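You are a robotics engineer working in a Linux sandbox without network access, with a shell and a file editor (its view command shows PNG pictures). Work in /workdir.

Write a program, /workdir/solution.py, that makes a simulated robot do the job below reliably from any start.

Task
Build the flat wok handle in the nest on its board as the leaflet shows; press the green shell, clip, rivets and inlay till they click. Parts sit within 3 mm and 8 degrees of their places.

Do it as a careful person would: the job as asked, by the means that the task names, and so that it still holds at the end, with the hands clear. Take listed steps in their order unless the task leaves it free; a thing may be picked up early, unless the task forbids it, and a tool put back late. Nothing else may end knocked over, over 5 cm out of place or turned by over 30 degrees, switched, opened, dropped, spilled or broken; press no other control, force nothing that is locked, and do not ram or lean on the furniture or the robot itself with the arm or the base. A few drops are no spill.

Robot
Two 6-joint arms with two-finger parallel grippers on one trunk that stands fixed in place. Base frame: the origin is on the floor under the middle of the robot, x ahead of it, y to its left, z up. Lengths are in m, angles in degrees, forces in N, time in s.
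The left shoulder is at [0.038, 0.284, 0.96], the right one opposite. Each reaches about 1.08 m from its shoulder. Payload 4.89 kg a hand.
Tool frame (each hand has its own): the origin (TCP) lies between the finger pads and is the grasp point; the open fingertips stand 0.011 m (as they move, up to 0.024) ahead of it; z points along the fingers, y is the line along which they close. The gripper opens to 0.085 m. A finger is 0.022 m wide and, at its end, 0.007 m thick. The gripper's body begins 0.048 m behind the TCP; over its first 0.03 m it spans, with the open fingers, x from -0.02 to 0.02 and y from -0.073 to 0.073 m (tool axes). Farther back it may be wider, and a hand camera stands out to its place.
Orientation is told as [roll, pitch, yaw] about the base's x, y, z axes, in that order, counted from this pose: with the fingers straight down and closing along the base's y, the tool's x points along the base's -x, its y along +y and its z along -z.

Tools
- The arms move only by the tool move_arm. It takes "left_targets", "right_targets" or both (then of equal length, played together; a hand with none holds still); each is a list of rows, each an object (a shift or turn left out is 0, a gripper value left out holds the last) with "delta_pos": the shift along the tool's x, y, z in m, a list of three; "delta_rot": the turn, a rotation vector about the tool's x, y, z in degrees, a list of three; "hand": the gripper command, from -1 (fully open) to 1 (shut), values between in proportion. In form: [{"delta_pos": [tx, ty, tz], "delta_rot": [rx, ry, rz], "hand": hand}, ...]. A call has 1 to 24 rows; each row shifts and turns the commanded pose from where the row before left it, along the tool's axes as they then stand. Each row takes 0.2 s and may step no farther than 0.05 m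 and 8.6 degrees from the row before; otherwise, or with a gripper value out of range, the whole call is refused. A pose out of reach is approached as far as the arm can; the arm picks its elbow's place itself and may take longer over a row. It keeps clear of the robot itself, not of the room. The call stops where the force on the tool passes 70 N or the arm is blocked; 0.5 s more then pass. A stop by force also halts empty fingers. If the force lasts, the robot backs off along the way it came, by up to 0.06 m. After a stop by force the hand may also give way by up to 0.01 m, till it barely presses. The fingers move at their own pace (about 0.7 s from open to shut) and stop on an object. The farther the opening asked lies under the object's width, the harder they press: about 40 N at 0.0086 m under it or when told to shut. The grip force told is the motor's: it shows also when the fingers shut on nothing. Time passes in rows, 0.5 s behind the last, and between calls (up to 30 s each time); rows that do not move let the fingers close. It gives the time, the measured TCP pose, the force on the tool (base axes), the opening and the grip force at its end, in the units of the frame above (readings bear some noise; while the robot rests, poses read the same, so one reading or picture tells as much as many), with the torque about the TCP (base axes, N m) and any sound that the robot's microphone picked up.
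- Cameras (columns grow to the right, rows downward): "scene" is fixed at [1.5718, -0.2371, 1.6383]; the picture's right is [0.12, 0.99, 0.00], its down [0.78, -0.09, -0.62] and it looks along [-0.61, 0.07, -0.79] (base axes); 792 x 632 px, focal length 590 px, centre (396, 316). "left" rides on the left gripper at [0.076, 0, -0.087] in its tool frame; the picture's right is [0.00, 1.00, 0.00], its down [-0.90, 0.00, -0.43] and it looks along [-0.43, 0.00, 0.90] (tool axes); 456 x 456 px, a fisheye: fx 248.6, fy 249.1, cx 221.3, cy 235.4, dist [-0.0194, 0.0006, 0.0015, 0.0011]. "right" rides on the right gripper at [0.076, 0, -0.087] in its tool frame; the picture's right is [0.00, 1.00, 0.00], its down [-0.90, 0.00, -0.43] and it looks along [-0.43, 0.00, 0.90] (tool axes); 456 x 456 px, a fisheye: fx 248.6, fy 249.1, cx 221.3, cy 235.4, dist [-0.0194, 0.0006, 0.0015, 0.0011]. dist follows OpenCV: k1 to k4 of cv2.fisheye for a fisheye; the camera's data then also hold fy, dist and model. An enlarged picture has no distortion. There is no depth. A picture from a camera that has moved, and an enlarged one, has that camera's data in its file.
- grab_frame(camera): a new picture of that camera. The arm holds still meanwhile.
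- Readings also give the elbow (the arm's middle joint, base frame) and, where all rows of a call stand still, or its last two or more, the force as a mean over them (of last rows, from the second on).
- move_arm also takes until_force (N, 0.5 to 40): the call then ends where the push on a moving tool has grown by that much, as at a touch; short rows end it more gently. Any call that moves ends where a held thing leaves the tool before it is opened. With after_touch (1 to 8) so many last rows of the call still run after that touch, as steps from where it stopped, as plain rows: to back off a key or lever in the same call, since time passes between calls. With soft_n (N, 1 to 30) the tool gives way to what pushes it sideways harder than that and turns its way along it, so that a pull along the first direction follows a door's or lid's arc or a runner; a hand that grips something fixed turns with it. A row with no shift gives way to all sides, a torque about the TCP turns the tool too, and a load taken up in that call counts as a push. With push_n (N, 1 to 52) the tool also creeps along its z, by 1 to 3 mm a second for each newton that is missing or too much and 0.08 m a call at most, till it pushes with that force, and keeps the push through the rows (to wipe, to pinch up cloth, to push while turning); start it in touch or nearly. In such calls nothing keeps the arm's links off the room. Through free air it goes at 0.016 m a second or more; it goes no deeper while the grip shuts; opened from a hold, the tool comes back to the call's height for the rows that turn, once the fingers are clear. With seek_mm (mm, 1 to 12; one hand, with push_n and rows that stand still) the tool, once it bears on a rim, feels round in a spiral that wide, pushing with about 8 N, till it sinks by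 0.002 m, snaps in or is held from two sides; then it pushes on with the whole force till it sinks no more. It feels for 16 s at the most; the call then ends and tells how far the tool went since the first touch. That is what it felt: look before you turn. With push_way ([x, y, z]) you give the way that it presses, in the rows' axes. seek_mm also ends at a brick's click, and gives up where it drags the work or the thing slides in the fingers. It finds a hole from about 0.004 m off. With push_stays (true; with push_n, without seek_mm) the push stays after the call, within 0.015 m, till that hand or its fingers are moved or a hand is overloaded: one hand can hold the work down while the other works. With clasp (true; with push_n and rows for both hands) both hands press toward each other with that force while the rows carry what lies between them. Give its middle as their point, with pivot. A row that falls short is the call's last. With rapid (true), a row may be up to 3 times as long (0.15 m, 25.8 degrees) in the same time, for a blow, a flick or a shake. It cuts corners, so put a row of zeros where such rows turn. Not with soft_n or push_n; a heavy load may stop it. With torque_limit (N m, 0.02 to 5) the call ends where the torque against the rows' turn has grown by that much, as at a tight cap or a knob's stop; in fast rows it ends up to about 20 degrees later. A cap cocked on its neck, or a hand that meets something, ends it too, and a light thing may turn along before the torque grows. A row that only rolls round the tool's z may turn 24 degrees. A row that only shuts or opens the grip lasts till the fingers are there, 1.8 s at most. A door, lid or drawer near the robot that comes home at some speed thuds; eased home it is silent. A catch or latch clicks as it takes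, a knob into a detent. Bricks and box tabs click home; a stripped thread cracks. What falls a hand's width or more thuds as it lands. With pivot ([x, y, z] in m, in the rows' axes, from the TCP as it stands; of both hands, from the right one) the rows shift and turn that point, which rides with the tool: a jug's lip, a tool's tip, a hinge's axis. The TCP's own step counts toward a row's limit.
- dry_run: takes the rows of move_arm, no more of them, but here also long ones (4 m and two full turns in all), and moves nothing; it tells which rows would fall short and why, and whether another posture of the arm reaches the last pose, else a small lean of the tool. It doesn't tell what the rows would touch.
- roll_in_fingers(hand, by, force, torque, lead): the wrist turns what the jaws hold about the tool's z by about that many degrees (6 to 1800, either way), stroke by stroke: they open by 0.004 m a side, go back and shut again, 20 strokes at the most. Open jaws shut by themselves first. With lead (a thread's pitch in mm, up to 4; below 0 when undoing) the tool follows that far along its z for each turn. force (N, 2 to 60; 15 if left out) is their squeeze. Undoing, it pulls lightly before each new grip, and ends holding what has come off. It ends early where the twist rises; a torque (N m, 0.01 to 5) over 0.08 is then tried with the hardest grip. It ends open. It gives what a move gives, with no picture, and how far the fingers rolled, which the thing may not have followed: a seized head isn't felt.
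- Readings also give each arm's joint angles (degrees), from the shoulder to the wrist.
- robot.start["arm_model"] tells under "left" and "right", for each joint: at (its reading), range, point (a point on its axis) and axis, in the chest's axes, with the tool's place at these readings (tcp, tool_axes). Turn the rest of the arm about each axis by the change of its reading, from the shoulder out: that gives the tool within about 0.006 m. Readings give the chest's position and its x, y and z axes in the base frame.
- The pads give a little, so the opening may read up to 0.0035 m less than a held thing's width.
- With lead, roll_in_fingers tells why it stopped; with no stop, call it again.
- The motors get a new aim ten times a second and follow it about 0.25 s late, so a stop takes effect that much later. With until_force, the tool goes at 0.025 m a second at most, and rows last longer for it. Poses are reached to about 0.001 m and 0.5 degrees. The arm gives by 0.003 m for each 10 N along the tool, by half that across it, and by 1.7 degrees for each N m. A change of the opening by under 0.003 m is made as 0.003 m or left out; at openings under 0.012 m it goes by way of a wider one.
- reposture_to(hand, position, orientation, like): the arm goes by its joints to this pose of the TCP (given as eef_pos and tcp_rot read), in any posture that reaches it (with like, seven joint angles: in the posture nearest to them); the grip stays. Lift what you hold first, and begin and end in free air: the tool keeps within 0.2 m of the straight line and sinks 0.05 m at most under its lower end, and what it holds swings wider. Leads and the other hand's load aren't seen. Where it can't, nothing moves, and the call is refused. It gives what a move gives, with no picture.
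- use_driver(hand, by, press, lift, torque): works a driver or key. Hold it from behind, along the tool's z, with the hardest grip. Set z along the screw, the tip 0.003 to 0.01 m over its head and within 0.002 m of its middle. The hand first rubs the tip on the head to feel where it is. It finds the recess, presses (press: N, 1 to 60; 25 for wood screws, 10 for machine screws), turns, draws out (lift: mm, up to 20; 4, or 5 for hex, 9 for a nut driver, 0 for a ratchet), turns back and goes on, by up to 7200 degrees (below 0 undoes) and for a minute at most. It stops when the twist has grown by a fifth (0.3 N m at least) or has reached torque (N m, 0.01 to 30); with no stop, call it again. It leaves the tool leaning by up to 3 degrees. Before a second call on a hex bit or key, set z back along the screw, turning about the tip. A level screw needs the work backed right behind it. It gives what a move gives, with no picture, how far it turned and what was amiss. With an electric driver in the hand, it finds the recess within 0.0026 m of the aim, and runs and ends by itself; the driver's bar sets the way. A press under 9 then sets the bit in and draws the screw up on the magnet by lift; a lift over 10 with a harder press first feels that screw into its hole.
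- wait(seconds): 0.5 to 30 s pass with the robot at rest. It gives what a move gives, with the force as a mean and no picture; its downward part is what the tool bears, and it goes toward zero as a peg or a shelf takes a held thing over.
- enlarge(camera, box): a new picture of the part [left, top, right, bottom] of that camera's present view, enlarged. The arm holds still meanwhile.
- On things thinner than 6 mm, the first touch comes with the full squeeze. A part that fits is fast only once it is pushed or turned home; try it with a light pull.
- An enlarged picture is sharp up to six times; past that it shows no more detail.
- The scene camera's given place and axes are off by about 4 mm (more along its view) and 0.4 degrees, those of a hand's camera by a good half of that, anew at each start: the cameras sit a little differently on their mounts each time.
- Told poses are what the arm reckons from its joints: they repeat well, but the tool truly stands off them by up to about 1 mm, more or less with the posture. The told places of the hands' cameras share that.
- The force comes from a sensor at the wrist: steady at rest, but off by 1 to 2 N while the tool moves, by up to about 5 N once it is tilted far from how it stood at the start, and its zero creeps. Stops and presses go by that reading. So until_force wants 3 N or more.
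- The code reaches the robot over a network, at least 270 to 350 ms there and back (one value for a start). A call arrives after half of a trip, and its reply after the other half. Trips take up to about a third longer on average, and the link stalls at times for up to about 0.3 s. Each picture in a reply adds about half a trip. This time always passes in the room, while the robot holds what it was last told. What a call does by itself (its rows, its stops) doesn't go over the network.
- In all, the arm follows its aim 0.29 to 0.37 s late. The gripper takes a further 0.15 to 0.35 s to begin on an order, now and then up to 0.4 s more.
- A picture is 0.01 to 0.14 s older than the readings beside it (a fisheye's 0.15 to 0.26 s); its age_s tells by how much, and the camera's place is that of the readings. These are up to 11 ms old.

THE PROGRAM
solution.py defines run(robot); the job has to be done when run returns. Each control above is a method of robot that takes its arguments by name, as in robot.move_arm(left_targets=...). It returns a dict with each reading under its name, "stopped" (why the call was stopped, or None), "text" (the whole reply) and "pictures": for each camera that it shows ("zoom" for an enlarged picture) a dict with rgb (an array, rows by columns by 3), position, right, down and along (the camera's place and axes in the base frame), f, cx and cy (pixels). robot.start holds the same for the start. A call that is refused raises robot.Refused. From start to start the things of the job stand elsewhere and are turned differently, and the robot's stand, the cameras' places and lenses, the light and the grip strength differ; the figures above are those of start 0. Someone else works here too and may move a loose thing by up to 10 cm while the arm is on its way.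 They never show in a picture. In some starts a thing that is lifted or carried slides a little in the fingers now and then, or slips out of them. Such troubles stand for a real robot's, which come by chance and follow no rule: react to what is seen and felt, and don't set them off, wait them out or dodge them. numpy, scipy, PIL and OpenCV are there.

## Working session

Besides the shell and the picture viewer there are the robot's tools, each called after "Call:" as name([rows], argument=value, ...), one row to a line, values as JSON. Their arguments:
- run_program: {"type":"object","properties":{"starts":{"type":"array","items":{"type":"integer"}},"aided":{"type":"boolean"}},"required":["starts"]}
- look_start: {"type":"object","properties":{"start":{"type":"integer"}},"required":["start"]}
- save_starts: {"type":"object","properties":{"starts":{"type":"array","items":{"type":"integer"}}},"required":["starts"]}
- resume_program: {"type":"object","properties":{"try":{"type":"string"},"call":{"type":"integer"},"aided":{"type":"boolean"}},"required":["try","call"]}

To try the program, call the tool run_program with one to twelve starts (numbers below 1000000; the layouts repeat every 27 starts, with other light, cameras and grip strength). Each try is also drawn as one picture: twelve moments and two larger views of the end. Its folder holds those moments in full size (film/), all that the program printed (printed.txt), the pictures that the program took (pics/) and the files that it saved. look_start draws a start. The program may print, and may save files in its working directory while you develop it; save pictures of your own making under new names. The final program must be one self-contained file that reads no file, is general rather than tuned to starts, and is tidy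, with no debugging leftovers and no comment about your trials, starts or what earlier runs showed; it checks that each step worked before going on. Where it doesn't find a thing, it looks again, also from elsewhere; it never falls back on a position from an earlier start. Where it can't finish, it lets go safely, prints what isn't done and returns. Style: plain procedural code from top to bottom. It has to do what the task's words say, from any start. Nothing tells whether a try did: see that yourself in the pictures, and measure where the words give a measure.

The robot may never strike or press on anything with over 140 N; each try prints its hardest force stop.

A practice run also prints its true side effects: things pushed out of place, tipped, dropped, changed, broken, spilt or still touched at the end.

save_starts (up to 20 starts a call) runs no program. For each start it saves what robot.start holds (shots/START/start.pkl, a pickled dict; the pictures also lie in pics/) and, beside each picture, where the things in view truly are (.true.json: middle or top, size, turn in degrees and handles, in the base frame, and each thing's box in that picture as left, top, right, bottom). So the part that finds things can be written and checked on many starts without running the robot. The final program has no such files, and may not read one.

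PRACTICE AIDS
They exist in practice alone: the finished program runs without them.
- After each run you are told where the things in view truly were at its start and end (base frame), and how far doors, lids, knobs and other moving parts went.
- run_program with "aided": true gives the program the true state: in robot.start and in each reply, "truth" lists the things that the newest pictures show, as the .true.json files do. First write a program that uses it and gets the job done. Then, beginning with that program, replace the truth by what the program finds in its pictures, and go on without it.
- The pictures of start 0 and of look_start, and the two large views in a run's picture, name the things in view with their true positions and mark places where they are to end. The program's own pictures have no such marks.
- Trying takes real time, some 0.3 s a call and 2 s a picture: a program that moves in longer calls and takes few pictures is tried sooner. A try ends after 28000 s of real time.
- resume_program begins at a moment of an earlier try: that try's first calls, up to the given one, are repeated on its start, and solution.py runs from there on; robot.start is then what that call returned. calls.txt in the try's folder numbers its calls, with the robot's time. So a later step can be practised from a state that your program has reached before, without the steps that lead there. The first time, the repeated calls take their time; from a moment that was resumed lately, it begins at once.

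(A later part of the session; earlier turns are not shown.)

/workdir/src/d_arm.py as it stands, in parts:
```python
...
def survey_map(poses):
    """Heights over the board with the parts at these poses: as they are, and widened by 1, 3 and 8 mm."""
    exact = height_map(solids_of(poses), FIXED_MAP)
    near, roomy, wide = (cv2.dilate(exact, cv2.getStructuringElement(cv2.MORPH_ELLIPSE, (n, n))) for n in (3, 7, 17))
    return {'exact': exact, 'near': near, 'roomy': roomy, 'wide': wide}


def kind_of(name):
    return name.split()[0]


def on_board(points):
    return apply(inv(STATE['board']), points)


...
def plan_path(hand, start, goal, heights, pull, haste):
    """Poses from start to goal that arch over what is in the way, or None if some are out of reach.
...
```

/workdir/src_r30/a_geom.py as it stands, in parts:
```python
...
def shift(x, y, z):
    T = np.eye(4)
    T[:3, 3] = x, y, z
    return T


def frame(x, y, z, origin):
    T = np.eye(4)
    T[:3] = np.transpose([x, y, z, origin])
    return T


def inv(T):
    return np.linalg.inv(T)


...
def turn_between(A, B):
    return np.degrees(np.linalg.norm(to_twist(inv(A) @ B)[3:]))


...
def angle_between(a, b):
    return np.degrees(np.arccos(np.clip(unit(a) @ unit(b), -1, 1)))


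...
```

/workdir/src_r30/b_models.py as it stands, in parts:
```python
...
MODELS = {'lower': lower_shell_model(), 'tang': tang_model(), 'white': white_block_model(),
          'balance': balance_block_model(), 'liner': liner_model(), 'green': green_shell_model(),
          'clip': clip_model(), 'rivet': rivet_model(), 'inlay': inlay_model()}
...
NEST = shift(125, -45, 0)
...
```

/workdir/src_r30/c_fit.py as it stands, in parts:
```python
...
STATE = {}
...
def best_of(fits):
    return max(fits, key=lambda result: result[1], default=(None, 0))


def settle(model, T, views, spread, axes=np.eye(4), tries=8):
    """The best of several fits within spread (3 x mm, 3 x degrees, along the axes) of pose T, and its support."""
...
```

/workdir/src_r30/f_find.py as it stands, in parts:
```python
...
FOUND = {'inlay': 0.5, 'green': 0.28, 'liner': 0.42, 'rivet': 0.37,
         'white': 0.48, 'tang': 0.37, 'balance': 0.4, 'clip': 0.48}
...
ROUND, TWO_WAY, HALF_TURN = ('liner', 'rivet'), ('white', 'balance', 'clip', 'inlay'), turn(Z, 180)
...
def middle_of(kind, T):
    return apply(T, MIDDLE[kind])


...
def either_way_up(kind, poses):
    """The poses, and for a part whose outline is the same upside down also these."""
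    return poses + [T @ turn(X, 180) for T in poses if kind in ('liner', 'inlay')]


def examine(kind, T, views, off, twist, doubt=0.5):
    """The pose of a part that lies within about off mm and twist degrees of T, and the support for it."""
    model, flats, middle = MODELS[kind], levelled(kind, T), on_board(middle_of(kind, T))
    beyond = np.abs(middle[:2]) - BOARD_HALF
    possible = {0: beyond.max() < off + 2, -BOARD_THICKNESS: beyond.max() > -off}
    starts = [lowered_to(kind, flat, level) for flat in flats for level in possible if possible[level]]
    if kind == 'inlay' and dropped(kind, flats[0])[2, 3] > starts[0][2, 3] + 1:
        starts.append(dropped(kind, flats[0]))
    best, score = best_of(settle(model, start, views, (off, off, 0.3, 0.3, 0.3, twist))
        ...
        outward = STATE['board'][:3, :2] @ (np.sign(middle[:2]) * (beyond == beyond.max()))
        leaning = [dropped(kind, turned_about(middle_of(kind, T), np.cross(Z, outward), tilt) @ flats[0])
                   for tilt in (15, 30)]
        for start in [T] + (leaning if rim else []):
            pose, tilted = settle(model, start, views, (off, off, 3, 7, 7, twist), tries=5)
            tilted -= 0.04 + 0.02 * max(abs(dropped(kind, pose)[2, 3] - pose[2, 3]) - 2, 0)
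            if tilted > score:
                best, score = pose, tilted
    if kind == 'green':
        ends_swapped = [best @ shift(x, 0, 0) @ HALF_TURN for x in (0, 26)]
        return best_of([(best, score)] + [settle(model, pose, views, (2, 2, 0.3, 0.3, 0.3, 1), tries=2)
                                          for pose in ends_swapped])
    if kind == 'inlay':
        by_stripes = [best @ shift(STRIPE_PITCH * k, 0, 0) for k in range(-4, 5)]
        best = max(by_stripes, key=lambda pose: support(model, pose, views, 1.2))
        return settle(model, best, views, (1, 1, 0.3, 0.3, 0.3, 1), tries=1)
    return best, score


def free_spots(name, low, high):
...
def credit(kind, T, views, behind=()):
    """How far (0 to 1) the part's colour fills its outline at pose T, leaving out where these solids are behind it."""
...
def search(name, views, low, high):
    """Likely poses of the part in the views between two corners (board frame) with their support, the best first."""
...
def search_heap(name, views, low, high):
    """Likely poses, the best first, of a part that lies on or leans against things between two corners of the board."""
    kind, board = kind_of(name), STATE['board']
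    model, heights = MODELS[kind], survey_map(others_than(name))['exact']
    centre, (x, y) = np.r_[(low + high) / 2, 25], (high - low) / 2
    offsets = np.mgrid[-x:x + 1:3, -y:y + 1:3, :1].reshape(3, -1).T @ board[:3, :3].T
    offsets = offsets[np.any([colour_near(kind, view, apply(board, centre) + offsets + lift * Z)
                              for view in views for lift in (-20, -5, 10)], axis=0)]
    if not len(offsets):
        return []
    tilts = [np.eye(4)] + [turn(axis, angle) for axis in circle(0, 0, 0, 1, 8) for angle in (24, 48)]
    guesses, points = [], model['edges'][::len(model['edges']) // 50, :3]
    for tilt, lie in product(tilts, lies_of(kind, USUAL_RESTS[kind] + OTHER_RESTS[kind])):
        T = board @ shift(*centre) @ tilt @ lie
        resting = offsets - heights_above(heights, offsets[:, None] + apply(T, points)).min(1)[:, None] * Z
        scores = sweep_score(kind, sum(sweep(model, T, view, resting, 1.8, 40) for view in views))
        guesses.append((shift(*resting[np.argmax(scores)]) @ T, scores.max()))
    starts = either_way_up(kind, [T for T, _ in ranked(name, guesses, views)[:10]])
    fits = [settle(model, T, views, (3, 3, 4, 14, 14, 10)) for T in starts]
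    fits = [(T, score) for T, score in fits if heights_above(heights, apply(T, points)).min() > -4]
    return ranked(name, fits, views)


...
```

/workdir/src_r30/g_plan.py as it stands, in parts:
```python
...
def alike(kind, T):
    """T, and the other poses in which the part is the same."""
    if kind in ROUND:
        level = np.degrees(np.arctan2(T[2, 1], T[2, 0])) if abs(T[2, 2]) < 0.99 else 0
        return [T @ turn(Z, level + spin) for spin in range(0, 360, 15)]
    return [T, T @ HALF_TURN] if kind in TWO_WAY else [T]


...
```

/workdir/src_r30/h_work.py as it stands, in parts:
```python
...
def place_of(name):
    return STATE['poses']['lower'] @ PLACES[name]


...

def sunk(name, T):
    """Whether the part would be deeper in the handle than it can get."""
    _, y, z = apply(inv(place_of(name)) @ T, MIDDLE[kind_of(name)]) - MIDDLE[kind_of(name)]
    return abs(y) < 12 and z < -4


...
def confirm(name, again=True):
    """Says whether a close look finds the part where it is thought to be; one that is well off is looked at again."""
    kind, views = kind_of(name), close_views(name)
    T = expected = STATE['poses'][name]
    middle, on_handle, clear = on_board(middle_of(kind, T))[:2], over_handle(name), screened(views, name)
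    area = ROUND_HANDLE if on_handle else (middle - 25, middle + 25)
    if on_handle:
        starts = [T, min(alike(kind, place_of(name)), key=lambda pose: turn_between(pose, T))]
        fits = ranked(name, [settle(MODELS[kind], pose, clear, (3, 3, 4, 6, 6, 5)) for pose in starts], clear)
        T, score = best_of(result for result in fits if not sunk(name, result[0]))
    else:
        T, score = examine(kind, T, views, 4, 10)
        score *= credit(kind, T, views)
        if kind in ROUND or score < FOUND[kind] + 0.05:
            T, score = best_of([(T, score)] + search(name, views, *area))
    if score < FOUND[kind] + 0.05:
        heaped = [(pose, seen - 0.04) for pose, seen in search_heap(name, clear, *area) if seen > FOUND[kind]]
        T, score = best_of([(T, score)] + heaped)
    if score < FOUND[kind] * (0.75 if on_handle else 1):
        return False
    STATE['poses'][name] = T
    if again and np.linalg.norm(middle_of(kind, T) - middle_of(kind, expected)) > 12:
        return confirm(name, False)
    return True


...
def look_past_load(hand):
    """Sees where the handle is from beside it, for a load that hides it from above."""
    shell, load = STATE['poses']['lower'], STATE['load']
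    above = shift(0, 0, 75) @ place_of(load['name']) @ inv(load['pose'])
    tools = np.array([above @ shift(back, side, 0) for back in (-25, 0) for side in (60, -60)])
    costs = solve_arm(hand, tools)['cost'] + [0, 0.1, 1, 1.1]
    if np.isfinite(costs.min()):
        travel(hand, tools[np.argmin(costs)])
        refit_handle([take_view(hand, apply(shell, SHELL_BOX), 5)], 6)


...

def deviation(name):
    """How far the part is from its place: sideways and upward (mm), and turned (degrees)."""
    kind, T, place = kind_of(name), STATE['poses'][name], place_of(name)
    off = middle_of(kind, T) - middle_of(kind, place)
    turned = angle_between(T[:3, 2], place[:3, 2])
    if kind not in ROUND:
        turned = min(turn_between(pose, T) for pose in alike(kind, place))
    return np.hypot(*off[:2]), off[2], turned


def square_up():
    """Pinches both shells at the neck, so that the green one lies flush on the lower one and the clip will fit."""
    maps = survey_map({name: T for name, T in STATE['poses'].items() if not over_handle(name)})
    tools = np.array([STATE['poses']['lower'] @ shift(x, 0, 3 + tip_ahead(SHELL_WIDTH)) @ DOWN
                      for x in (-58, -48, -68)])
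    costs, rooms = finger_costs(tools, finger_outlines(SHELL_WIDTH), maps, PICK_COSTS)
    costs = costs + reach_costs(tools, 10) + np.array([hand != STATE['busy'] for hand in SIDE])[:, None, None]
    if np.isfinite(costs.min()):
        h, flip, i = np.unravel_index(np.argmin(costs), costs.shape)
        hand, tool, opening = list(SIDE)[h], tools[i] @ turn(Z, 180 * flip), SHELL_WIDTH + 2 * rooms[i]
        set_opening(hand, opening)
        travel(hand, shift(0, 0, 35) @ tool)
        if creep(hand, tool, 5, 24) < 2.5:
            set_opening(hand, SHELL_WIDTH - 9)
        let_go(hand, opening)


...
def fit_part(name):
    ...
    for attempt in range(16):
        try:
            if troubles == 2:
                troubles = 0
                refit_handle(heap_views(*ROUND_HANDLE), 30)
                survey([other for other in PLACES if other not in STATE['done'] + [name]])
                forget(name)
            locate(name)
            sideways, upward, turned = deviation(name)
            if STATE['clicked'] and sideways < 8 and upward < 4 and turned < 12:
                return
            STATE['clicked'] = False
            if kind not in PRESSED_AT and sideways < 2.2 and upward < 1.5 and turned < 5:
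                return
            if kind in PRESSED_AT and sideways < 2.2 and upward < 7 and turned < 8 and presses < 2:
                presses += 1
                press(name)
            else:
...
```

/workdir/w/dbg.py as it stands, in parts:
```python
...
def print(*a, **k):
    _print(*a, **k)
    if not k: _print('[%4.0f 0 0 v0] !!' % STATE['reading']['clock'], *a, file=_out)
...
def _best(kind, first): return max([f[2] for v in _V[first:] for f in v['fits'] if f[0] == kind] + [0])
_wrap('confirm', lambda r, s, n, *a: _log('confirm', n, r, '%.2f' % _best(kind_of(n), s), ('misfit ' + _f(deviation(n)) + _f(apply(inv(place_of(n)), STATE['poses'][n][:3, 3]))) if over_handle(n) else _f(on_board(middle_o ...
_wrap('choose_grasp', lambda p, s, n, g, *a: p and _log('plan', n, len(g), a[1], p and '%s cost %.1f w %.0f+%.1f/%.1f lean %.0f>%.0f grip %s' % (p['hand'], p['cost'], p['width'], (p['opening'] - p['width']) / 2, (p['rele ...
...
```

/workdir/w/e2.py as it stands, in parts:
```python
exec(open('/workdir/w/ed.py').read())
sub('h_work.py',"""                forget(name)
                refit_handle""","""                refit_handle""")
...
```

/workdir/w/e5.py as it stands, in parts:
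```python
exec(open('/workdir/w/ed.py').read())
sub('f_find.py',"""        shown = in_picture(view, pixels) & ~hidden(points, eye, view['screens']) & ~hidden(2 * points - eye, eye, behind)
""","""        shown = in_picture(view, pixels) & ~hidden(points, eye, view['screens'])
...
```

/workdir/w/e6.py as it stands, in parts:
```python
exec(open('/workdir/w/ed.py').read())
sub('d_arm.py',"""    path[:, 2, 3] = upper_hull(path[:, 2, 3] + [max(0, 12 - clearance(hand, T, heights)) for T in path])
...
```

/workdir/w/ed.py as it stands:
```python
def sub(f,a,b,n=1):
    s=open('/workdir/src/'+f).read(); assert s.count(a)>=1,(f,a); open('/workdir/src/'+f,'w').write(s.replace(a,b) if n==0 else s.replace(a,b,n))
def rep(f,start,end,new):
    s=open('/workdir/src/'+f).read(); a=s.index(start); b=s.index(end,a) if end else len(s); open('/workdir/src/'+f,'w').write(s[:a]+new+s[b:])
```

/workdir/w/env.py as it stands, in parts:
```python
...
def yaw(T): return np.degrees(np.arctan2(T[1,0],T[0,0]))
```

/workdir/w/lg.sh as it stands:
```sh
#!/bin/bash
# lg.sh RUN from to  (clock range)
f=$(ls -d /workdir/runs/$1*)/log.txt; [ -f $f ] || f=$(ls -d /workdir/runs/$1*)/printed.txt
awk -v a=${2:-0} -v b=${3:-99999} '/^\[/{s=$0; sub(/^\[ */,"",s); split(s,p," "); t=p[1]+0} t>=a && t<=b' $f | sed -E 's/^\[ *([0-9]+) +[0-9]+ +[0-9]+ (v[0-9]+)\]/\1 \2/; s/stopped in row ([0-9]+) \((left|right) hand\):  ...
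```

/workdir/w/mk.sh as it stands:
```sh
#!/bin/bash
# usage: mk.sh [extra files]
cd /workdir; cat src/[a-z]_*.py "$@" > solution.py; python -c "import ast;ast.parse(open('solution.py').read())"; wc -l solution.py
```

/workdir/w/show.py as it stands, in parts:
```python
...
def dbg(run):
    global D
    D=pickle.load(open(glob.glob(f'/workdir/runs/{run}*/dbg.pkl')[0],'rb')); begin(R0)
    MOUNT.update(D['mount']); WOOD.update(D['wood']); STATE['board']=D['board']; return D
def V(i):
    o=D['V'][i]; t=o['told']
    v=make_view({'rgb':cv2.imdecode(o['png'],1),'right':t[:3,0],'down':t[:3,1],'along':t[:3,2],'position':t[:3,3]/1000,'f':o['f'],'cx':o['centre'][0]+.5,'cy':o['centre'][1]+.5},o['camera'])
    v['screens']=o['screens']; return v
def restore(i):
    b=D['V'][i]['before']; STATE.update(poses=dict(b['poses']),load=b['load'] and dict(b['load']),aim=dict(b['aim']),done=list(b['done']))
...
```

View /workdir/w/b.png

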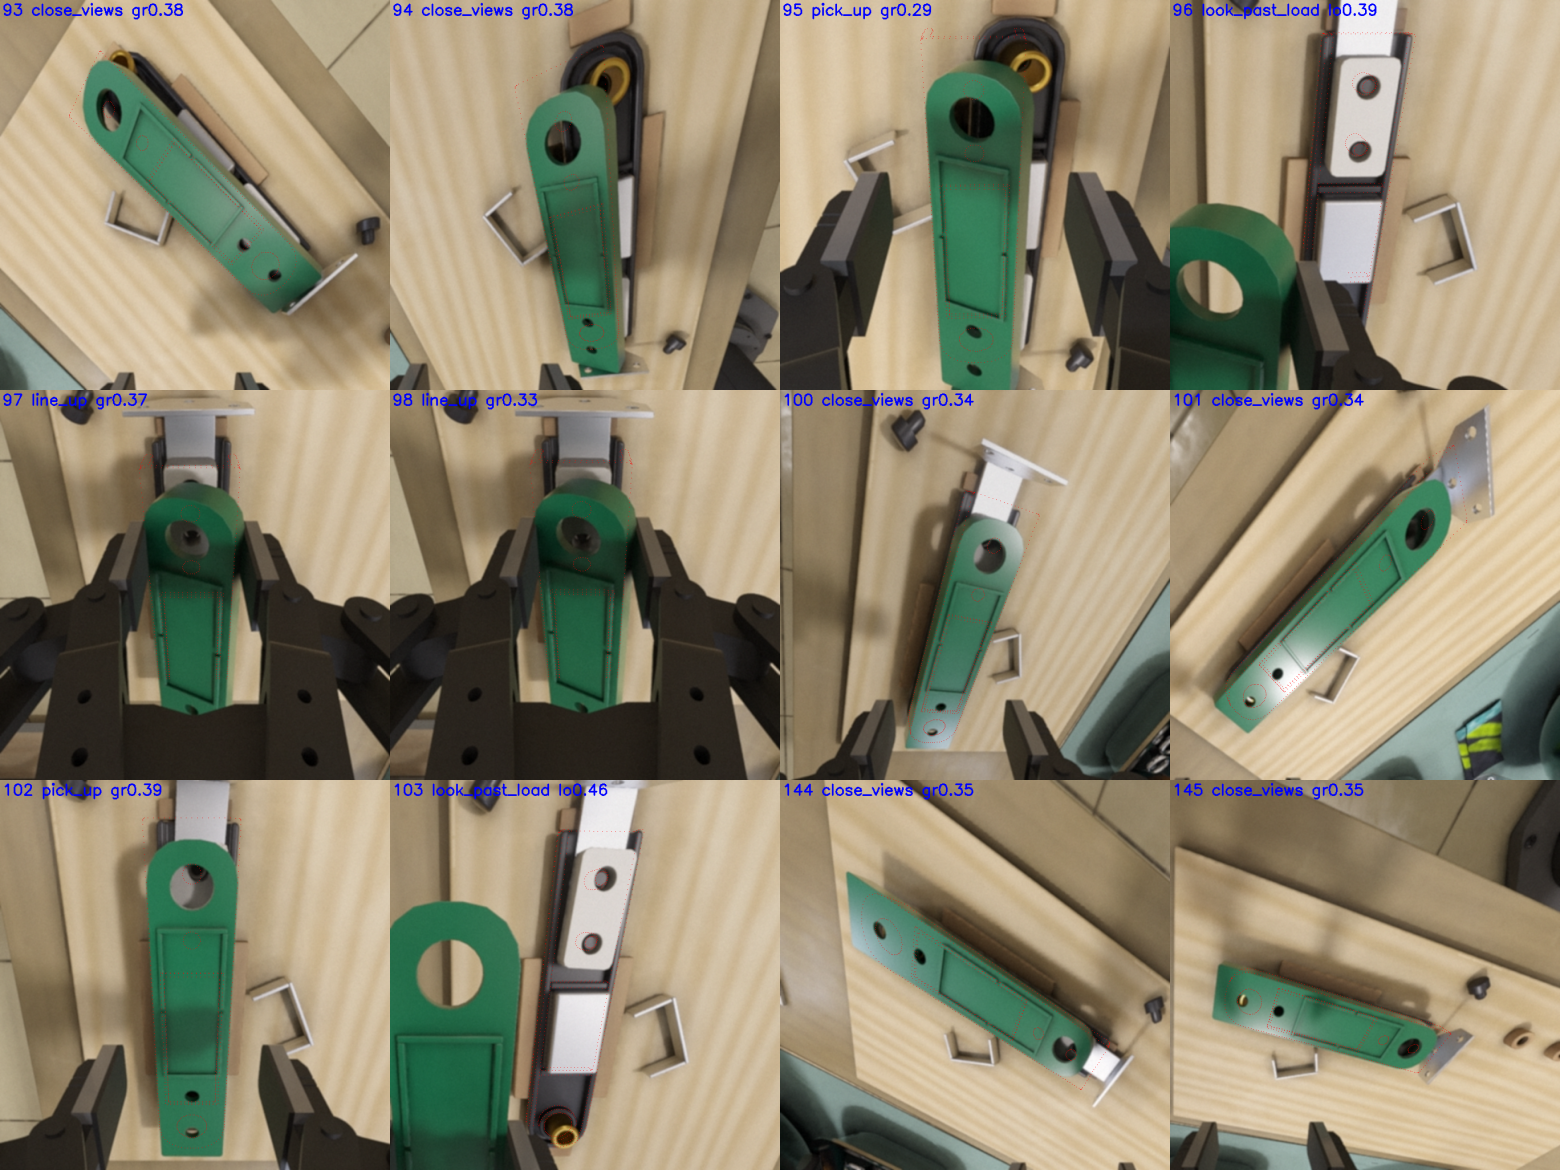

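View /workdir/w/a.png

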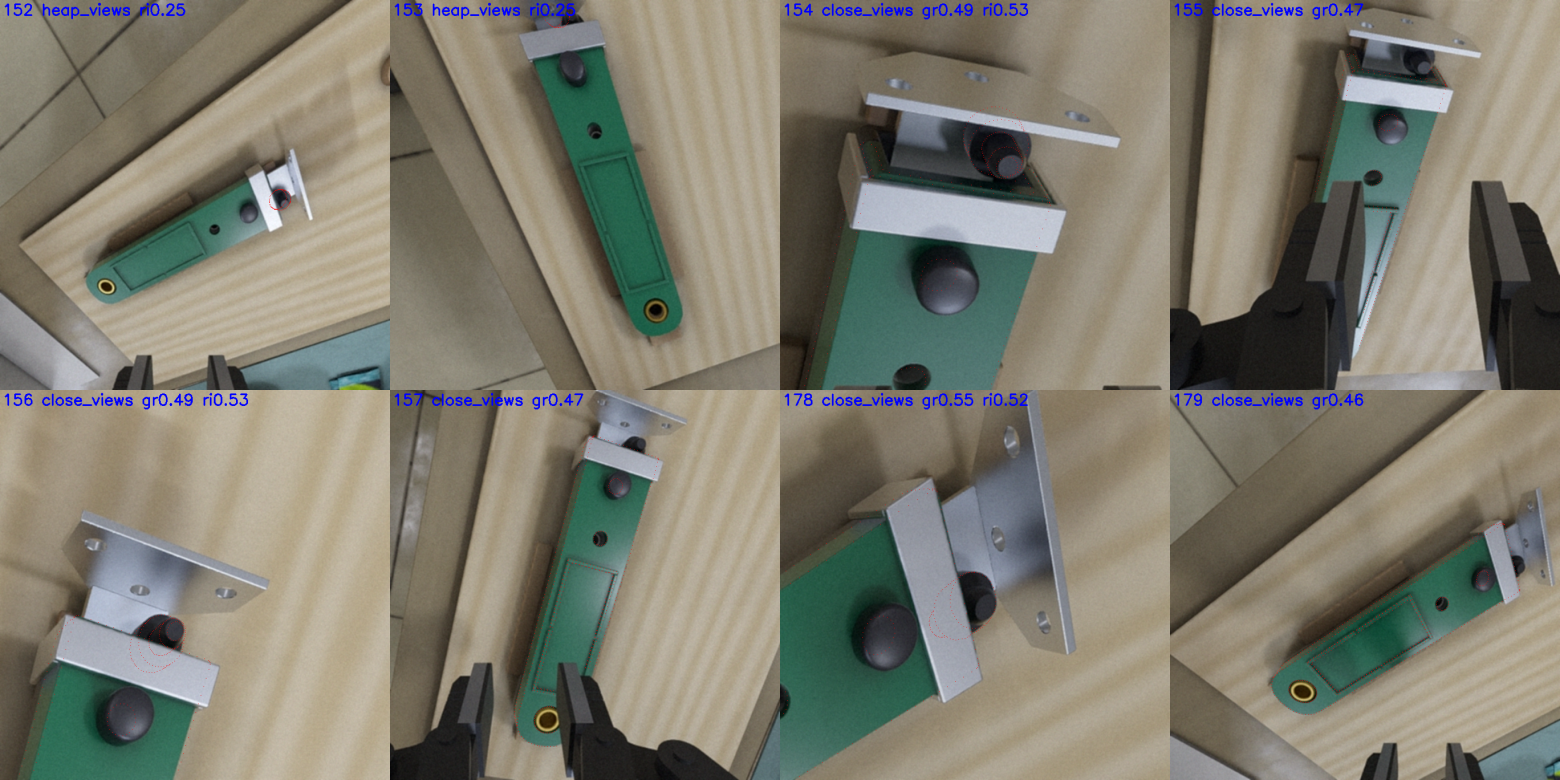

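```bash
cd /workdir && W=190 w/lg.sh 030_start325 | grep -B8 -A3 'DROP green' | grep -vE '  handle 0| whole'; W=190 w/lg.sh 030_start327 | grep -B8 -A3 'DROP rivet 1' | grep -vE '  handle 0| whole'; cat > w/t39.py <<'E'
exec(open('/workdir/w/show.py').read().split("if __name__")[0])
# least distance of the carried load's middle from the bench's front edge, over all carries
import collections
out=collections.defaultdict(list)
for run in [r.split('/')[3] for r in sorted(glob.glob('/workdir/runs/023_start*/dbg.pkl')+glob.glob('/workdir/runs/030_start*/dbg.pkl'))]:
    D=dbg(run); Vs=D['V']
    for i,o in enumerate(Vs):
        if o['by'] in('bring','look_past_load') and Vs[i-1]['by']=='pick_up':
            restore(i); L=STATE['load']; h=L['hand']; STATE['opening'][h]=L['width']-9 if L['width']>9 else 0
            start=shift(0,0,14)@L['taken at']; goal=STATE['aim'][h]; maps=survey_map(STATE['poses'])
            for margin, pull, haste in product(('wide', 'roomy'), (0, 30, 70, 130, 200), (0, 1, -1)):
                path = plan_path(h, start, goal, maps.get(margin), pull, haste)
                if path is not None: break
            if path is None: continue
            m=np.array([on_board(middle_of(L['kind'],T@L['pose'])) for T in [start]+path])
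            out[L['kind']].append((round(m[:,1].min()),round(m[0,1]),round(m[-1,1]),round(m[:,2].max()),pull,len(path)))
for k,v in out.items(): print(k,len(v),'height',np.percentile([x[3] for x in v],[50,90,100]),'pulled',sum(x[4]>0 for x in v),sorted(v)[:7])
E
python w/t39.py
```

```text
564 v105 confirm liner True 0.55 misfit (0.6 0 1.2)(-0.5 0.4 0)
564 v105 DONE liner
572 v107 confirm green True 0.47 (176.3 35.3 7.5) tilt 0
572 v107 plan green 1 0 right cost 3.6 w 36+7.0/7.0 lean 23>23 grip (-4.3 0 28.1)
590 v108   creep left 0 F (-0.1 -0.3 0.1) gap 50.0
594 v108   picked gap 36.0 seen 0.67 off (0.4 0.5 -0.5)
594 v108 DROP green 18 23
599 v0 !! The green upper shell: it slipped out of the fingers.
601 v108     > {} None ['heard: thud, thud'] F (0.3 0.6 0.6)
662 v124 HEAP green [('(77.7 -58.8 52.7)', '63', '0.10'), ('(68.8 -54.7 39.4)', '123', '0.10'), ('(77.8 -53.1 36.1)', '75', '0.10')]
598 v123 confirm clip True 0.69 misfit (0.1 0.4 0.9)(0.0 -0.1 0.4)
598 v123 DONE clip
604 v125 confirm rivet 1 True 0.59 (33.3 -123.7 -3.6) tilt 67
604 v125 plan rivet 1 24 3.7 right cost 11.8 w 12+4.5/7.0 lean 3>70 grip (-13.7 0 22.9)
633 v126   creep left 0 F (0.9 -0.5 0) gap 20.9
636 v126   picked gap 12.0 seen 0.69 off (-0.1 0.1 0.1)
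636 v126 DROP rivet 1 7 24
639 v126     > {} None ['heard: thud'] F (0.1 0.1 0)
639 v0 !! The first rivet: it slipped out of the fingers.
tang 18 height [53. 54. 54.] pulled 0 [(-123, -123, -45, 53, 0, 6), (-110, -110, -46, 54, 0, 5), (-87, -87, -45, 54, 0, 12), (-56, -42, -56, 53, 0, 5), (-48, -5, -48, 53, 0, 10), (-46, 4, -46, 54, 0, 4), (-46, 59, -46, 53, 0, 9)]
white 18 height [51.  53.6 62. ] pulled 0 [(-109, -109, -39, 51, 0, 21), (-105, -105, -45, 52, 0, 7), (-104, -104, -48, 51, 0, 17), (-103, -103, -45, 50, 0, 16), (-93, -93, -43, 52, 0, 15), (-75, -75, -45, 45, 0, 4), (-55, -1, -55, 53, 0, 5)]
balance 38 height [52.  53.3 57. ] pulled 0 [(-114, -114, -45, 50, 0, 8), (-93, -93, -38, 50, 0, 21), (-80, -80, 4, 57, 0, 6), (-56, -56, -55, 41, 0, 3), (-51, -51, -45, 52, 0, 6), (-47, -47, -46, 53, 0, 6), (-47, -47, -45, 52, 0, 6)]
liner 20 height [44.  52.1 55. ] pulled 0 [(-127, -127, -47, 46, 0, 13), (-124, -124, -45, 48, 0, 13), (-53, 114, -53, 46, 0, 38), (-48, 75, -48, 44, 0, 34), (-46, -42, -46, 53, 0, 14), (-46, 1, -46, 42, 0, 13), (-46, 14, -46, 43, 0, 35)]
green 23 height [92. 95. 96.] pulled 0 [(-115, -49, -115, 92, 0, 4), (-114, -41, -114, 92, 0, 25), (-110, -48, -110, 92, 0, 4), (-109, 18, -109, 92, 0, 11), (-107, -47, -107, 92, 0, 4), (-106, -46, -106, 91, 0, 4), (-106, -45, -106, 91, 0, 4)]
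clip 29 height [59.  60.2 62. ] pulled 0 [(-124, -124, -2, 31, 0, 12), (-123, -123, -46, 62, 0, 16), (-96, -96, 1, 60, 0, 37), (-53, -53, -45, 59, 0, 14), (-50, -50, -45, 60, 0, 6), (-47, -47, 23, 32, 0, 13), (-47, 40, -47, 60, 0, 12)]
rivet 50 height [55. 56. 57.] pulled 0 [(-100, -100, -9, 50, 0, 24), (-99, -99, -5, 31, 0, 26), (-95, -95, -7, 31, 0, 9), (-88, -88, -3, 46, 0, 10), (-85, -85, -3, 30, 0, 5), (-71, -71, -4, 33, 0, 19), (-51, -42, -46, 56, 0, 14)]
inlay 11 height [53. 54. 56.] pulled 0 [(-71, -71, -45, 53, 0, 11), (-71, -71, -43, 54, 0, 11), (-70, -70, -46, 53, 0, 11), (-70, -70, -46, 54, 0, 11), (-70, -70, -45, 54, 0, 24), (-70, -70, -44, 53, 0, 11), (-64, -64, -45, 53, 0, 17)]
```

```bash
cd /workdir && for f in runs/01[4-7]_start*/log.txt runs/023_start*/log.txt; do n=$(grep -c 'left the tool' $f); m=$(grep -c 'no longer where' $f); echo -n "$(basename $(dirname $f) | sed 's/_start/:/') $n/$m  "; done; echo; for r in $(grep -l 'left the tool' runs/01[4-7]_start*/log.txt runs/023_start*/log.txt | cut -d/ -f2); do echo $r; W=120 w/lg.sh $r | grep -E 'left the tool|picked|confirm' | grep -B1 -A1 'left the tool' | grep -v '^--' | cut -c1-100; done | head -90
```

```text
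014:29 0/0  014:31 0/0  015:56 0/0  015:57 0/0  015:58 0/0  015:59 1/0  015:63 0/0  015:65 0/0  015:67 0/0  015:74 0/2  015:79 0/1  016:100 0/0  016:102 0/0  016:103 0/0  016:93 0/1  016:95 0/1  016:96 0/0  016:97 0/0  016:98 0/0  016:99 0/0  017:104 0/0  017:105 0/0  017:107 0/0  017:110 0/0  017:118 0/1  017:140 0/0  017:201 0/0  017:202 4/0  017:203 0/0  023:301 1/0  023:302 0/0  023:303 0/0  023:304 0/1  023:305 1/0  023:306 3/0  023:307 2/0  023:308 2/0  023:309 0/0  
015_start59
171 v33   picked gap 48.1 seen 0.78 off (-0.3 -0.1 0)
174 v33     > {} stopped in row 10 (right hand): the held thing left the tool F (-0.9 -0.4 0.5)
181 v35 confirm white False 0.26 (-76.6 -72.3 15.5) tilt 0
017_start202
226 v43   picked gap 27.1 seen 0.73 off (-1.2 0.3 -0.2)
229 v43     > {} stopped in row 8 (right hand): the held thing left the tool; F (-0.9 -0.4 0.3)
237 v45 confirm balance False 0.25 (1.7 15.3 6.4) tilt 0
444 v78   picked gap 40.9 seen 0.88 off (-0.1 -0.1 0.1)
446 v78     > {} stopped in row 8 (right hand): the held thing left the tool; F (2.6 0.9 1.2)
455 v80 confirm clip True 0.66 (-174.7 -11.2 10.9) tilt 180
474 v81   picked gap 40.9 seen 0.79 off (0.1 -0.2 -0.1)
478 v81     > {} stopped in row 15 (right hand): the held thing left the tool F (2.0 0.3 0.8)
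508 v95 confirm clip False 0.40 (-96.4 -3.2 4.5) tilt 90
540 v100   picked gap 40.9 seen 0.80 off (0.2 -0.1 -0.1)
543 v100     > {} stopped in row 11 (right hand): the held thing left the tool F (-0.6 0 0.9)
559 v104 confirm clip True 0.80 (-91.5 4.6 4.9) tilt 90
023_start301
654 v119   picked gap 23.0 seen 0.96 off (-0.5 0.3 0.4)
657 v119     > {} stopped in row 13 (right hand): the held thing left the tool F (-0.3 -0.4 0.5)
665 v121 confirm inlay False 0.36 (-4.1 -56.9 2.2) tilt 0
023_start305
206 v44   picked gap 26.7 seen 0.65 off (-0.4 0.3 -0.8)
208 v44     > {} stopped in row 5 (right hand): the held thing left the tool; F (0.6 0.3 -0.8)
215 v46 confirm balance False 0.32 (-43.7 -26.2 6.4) tilt 0
023_start306
116 v25   picked gap 1.9 seen 0.83 off (0 -0.1 0.1)
120 v25     > {} stopped in row 15 (right hand): the held thing left the tool F (1.5 -0.2 0.5)
128 v27 confirm tang False 0.20 (-27.6 30.6 13.5) tilt 0
158 v32   picked gap 1.9 seen 0.82 off (-0.1 -0.2 0.2)
161 v32     > {} stopped in row 6 (right hand): the held thing left the tool; F (0.8 0.9 0.9)
216 v48 confirm tang False 0.17 (-6.4 17.0 13.5) tilt 0
247 v53   picked gap 1.9 seen 0.82 off (0.0 0.7 0.2)
250 v53     > {} stopped in row 7 (right hand): the held thing left the tool; F (0.4 0 0.2)
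259 v55 confirm tang False 0.22 (20.7 -3.0 13.5) tilt 0
023_start307
152 v34   picked gap 22.8 seen 0.94 off (0.0 -0.1 0.4)
154 v34     > {} stopped in row 6 (right hand): the held thing left the tool; F (0.2 0.3 -0.4)
162 v36 confirm white False 0.33 (-35.4 2.7 5.9) tilt 0
694 v129   picked gap 22.8 seen 0.95 off (-0.7 0.2 0.5)
700 v129     > {} stopped in row 24 (right hand): the held thing left the tool F (-0.1 1.0 -0.4)
724 v137 confirm inlay True 0.91 misfit (18.9 5.2 13.1)(-18.9 -1.3 5.2)
023_start308
314 v64   picked gap 36.0 seen 0.53 off (-0.3 -0.2 0.2)
323 v64     > {} stopped in row 10 (right hand): the held thing left the tool F (-0.2 0.1 -0.7)
330 v66 confirm green True 0.47 (109.0 -97.5 10.4) tilt 9
349 v67   picked gap 36.0 seen 0.60 off (0.3 0.1 0.2)
350 v67     > {} stopped in row 4 (right hand): the held thing left the tool; F (-0.3 -0.6 0.3)
421 v85 confirm green True 0.50 (113.1 -83.9 17.0) tilt 35
```

```bash
cd /workdir && cat > w/e7.py <<'E'
exec(open('/workdir/w/ed.py').read())
sub('h_work.py','''    """Sees where the handle is from beside it, for a load that hides it from above."""''','''    """Sees where the handle is from beside it, away from the bench's edge, for a load that hides it from above."""''')
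sub('h_work.py',"['cost'] + [0, 0.1, 1, 1.1]","['cost'] + [0, 0, 1, 1] + 3 * (on_board(tools[:, :3, 3])[:, 1] < NEST[1, 3])")
rep('h_work.py',"""    if on_handle:
        starts""","""    if score < FOUND[kind] * (0.75""","""    if on_handle:
        place = min(alike(kind, place_of(name)), key=lambda pose: turn_between(pose, T))
        starts = [T, place] + ends_swapped(kind, T)
        fits = ranked(name, [settle(MODELS[kind], pose, clear, (3, 3, 4, 6, 6, 5)) for pose in starts], clear)
        T, score = best_of(result for result in fits if not sunk(name, result[0]))
    else:
        T, score = examine(kind, T, views, 4, 10)
        score *= credit(kind, T, views)
        if kind in ROUND or score < FOUND[kind] + 0.05:
            T, score = best_of([(T, score)] + search(name, views, *area))
    if score < FOUND[kind] + 0.05 or on_handle and deviation(name, T)[0] > 4:
        heaped = [(pose, seen - 0.04) for pose, seen in search_heap(name, clear, *area) if seen > FOUND[kind]]
        T, score = best_of([(T, score)] + heaped)
""")
rep('h_work.py','def deviation(','def square_up(','')
sub('h_work.py','''def sunk(''','''def deviation(name, T):
    """How far the part at pose T is from its place: sideways and upward (mm), and turned (degrees)."""
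    kind, place = kind_of(name), place_of(name)
    off = middle_of(kind, T) - middle_of(kind, place)
    turned = angle_between(T[:3, 2], place[:3, 2])
    if kind not in ROUND:
        turned = min(turn_between(pose, T) for pose in alike(kind, place))
    return np.hypot(*off[:2]), off[2], turned


def sunk(''')
sub('h_work.py',"= deviation(name)\n","= deviation(name, STATE['poses'][name])\n")
sub('f_find.py','''def examine(''','''def ends_swapped(kind, T):
    """The poses, end for end, that the green shell at T is easily taken for: by its outline, or by its frame."""
    return [T @ shift(x, 0, 0) @ HALF_TURN for x in (0, 26) if kind == 'green']


def examine(''')
rep('f_find.py',"""    if kind == 'green':
        ends_swapped""","""    if kind == 'inlay':
        by_stripes""","")
sub('f_find.py',"""tries=1)
    return best, score
""","""tries=1)
    return best_of([(best, score)] + [settle(model, pose, views, (2, 2, 0.3, 0.3, 0.3, 1), tries=2)
                                      for pose in ends_swapped(kind, best)])
""")
sub('f_find.py',"starts = either_way_up(kind, [T for T, _ in ranked(name, guesses, views)[:10]])\n","starts = [T for T, _ in ranked(name, guesses, views)[:10]]\n    starts = either_way_up(kind, starts) + [swapped for T in starts[:3] for swapped in ends_swapped(kind, T)]\n")
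E
python w/e7.py; sed -i "s/_f(deviation(n))/_f(deviation(n, STATE['poses'][n]))/" w/dbg.py; cat > w/t40.py <<'E'
exec(open('/workdir/w/show.py').read().split("if __name__")[0])
def pr(n,fits): return [(on_board(middle_of(kind_of(n),T)).round(),round(yaw(inv(STATE['board'])@T)),round(angle_between(T[:3,2],Z)),round(float(s),2)) for T,s in fits[:3]]
_r=ranked
def ranked(n,f,v):
    r=_r(n,f,v); print('   ',pr(n,r)); return r
for run,ids in (('030_start323',(93,100,144)),):
    D=dbg(run)
    for i in ids:
        restore(i); n='green'; STATE['board']=STATE['poses']['lower']@inv(NEST)
        close_views=lambda n:[V(i),V(i+1)]; t=time.time()
        r=confirm(n,False); print(run,i,n,r,pr(n,[(STATE['poses'][n],0)]),round(time.time()-t),flush=True)
E
python w/t40.py; cat runs/0{16,17,23,30}_start*/log.txt | grep 'confirm green True' | grep -v start323 | awk '{for(i=1;i<=NF;i++) if($i=="True") print $(i+1), $(i+2)=="misfit"}' | sort -n | awk '{a[$2]=a[$2]" "$1} END{print a[0]; print a[1]}'
```

```text
    [(array([ 98., -34.,   9.]), 4, 9, 0.4), (array([121., -32.,  10.]), 4, 9, 0.4), (array([120., -32.,  10.]), -176, 8, 0.38)]
    [(array([113., -33.,  19.]), 3, 24, 0.68), (array([107., -33.,  23.]), 6, 24, 0.6), (array([110., -33.,  19.]), 0, 24, 0.57)]
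    [(array([111., -33.,  19.]), 4, 23, 0.5), (array([110., -33.,  22.]), 4, 32, 0.45), (array([110., -32.,  22.]), 4, 42, 0.33)]
030_start323 93 green True [(array([111., -33.,  19.]), 4, 23, 0.0)] 121
    [(array([127., -39.,  23.]), 1, 2, 0.34), (array([152., -39.,  22.]), -179, 2, 0.31), (array([126., -39.,  22.]), -180, 3, 0.28)]
    [(array([134., -42.,  26.]), 179, 0, 0.62), (array([107., -42.,  27.]), 0, 0, 0.56), (array([134., -42.,  26.]), -177, 0, 0.56)]
    [(array([134., -39.,  23.]), -179, 2, 0.53), (array([134., -39.,  23.]), -179, 2, 0.53), (array([134., -39.,  24.]), -179, 2, 0.5)]
030_start323 100 green True [(array([134., -39.,  23.]), -179, 2, 0.0)] 132
    [(array([131., -45.,  23.]), -179, 2, 0.51), (array([125., -45.,  21.]), 1, 2, 0.35), (array([150., -44.,  21.]), -179, 2, 0.34)]
    [(array([131., -45.,  26.]), 179, 0, 0.63), (array([104., -45.,  22.]), 0, 0, 0.61), (array([131., -45.,  26.]), -177, 0, 0.59)]
    [(array([132., -45.,  22.]), -179, 2, 0.53), (array([132., -45.,  22.]), -179, 2, 0.53), (array([132., -45.,  22.]), -179, 2, 0.53)]
030_start323 144 green True [(array([131., -45.,  23.]), -179, 2, 0.0)] 148
 0.35 0.43 0.44 0.44 0.45 0.45 0.46 0.46 0.47 0.47 0.47 0.47 0.47 0.47 0.47 0.47 0.47 0.48 0.48 0.48 0.48 0.48 0.48 0.49 0.49 0.50 0.50 0.50 0.50 0.50 0.50 0.50 0.50 0.51 0.51 0.51 0.51 0.51 0.52 0.52 0.52 0.53 0.53 0.53 0.53 0.54 0.58
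 0.34 0.35 0.35 0.37 0.38 0.38 0.39 0.39 0.40 0.40 0.40 0.40 0.41 0.41 0.42 0.43 0.47 0.47 0.48 0.50 0.50 0.51 0.51 0.52 0.52 0.52 0.52 0.52 0.52 0.52 0.52 0.53 0.53 0.53 0.53 0.54 0.54 0.54 0.54 0.54 0.54 0.54 0.54 0.55 0.55 0.55 0.55 0.55 0.56 0.56 0.56 0.56 0.56 0.56 0.56 0.57 0.57 0.57 0.57 0.57 0.57 0.58 0.58 0.58 0.58 0.58 0.58 0.59 0.60 0.60 0.60 0.60 0.61 0.61 0.61 0.61 0.61 0.63 0.63 0.63 0.64 0.65
```

```bash
cd /workdir && cat > w/e8.py <<'E'
exec(open('/workdir/w/ed.py').read())
sub('f_find.py',"ranked(name, guesses, views)[:10]]","ranked(name, sorted(guesses, key=lambda guess: -guess[1])[:300], views)[:10]]")
E
python w/e8.py; awk 'length>120' src/*.py; grep -E 'confirm green True 0.(3|4[0-3]).* misfit' runs/0{16,17,23,30}_start*/log.txt | grep -v start323 | sed -E 's|runs/([^/]*)/log.txt:.* v([0-9]+)\] confirm green True|\1 \2|' | tee w/low.txt; cat > w/t41.py <<'E'
exec(open('/workdir/w/show.py').read().split("if __name__")[0])
def pr(n,fits): return [(round(yaw(inv(STATE['board'])@T)),round(float(s),2)) for T,s in fits[:4]]
_r=ranked
def ranked(n,f,v):
    r=_r(n,f,v); print(run,i,pr(n,r)); return r
search_heap=lambda *a:print('HEAP') or []
for l in open('/workdir/w/low.txt'):
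    run,i=l.split()[0],int(l.split()[1])-2
    D=dbg(run); restore(i); n='green'; STATE['board']=STATE['poses']['lower']@inv(NEST)
    close_views=lambda n:[V(i),V(i+1)]; confirm(n,False)
E
python w/t41.py
```

```text
(no output)
```

```bash
cd /workdir && grep -E 'confirm green True 0.(3|4[0-3])' runs/0{16,17,23,30}_start*/log.txt | grep -v start323 | cut -c1-150;  grep -c 'confirm green True' runs/030_start323/log.txt
```

```text
runs/016_start93/log.txt:[ 299  568  67 v65] confirm green True 0.35 (128.1 49.3 7.8) tilt 0
runs/016_start93/log.txt:[ 508 1207  94 v92] confirm green True 0.43 (103.4 41.5 7.8) tilt 0
17
```

```bash
cd /workdir && timeout 300 python -u w/mock.py | cut -c1-100 | tail -3; w/mk.sh w/dbg.py; rm -rf src_r30; cp -r src src_r31
```

```text
   right [-80.  -0.] [-151. -102.  390.]   right [-80.  -0.] [106. -88. 407.]   right [-25.   8.] [-
   right [-80.  -0.] [-151. -102.  390.]   right [-80.  -0.] [106. -88. 407.]   right [-25.   8.] [-
   right [-25.   8.] [-151. -102.  390.]   right [-25.   8.] [  96. -104.  406.]   right [-80.  -0.]
2126 solution.py
```

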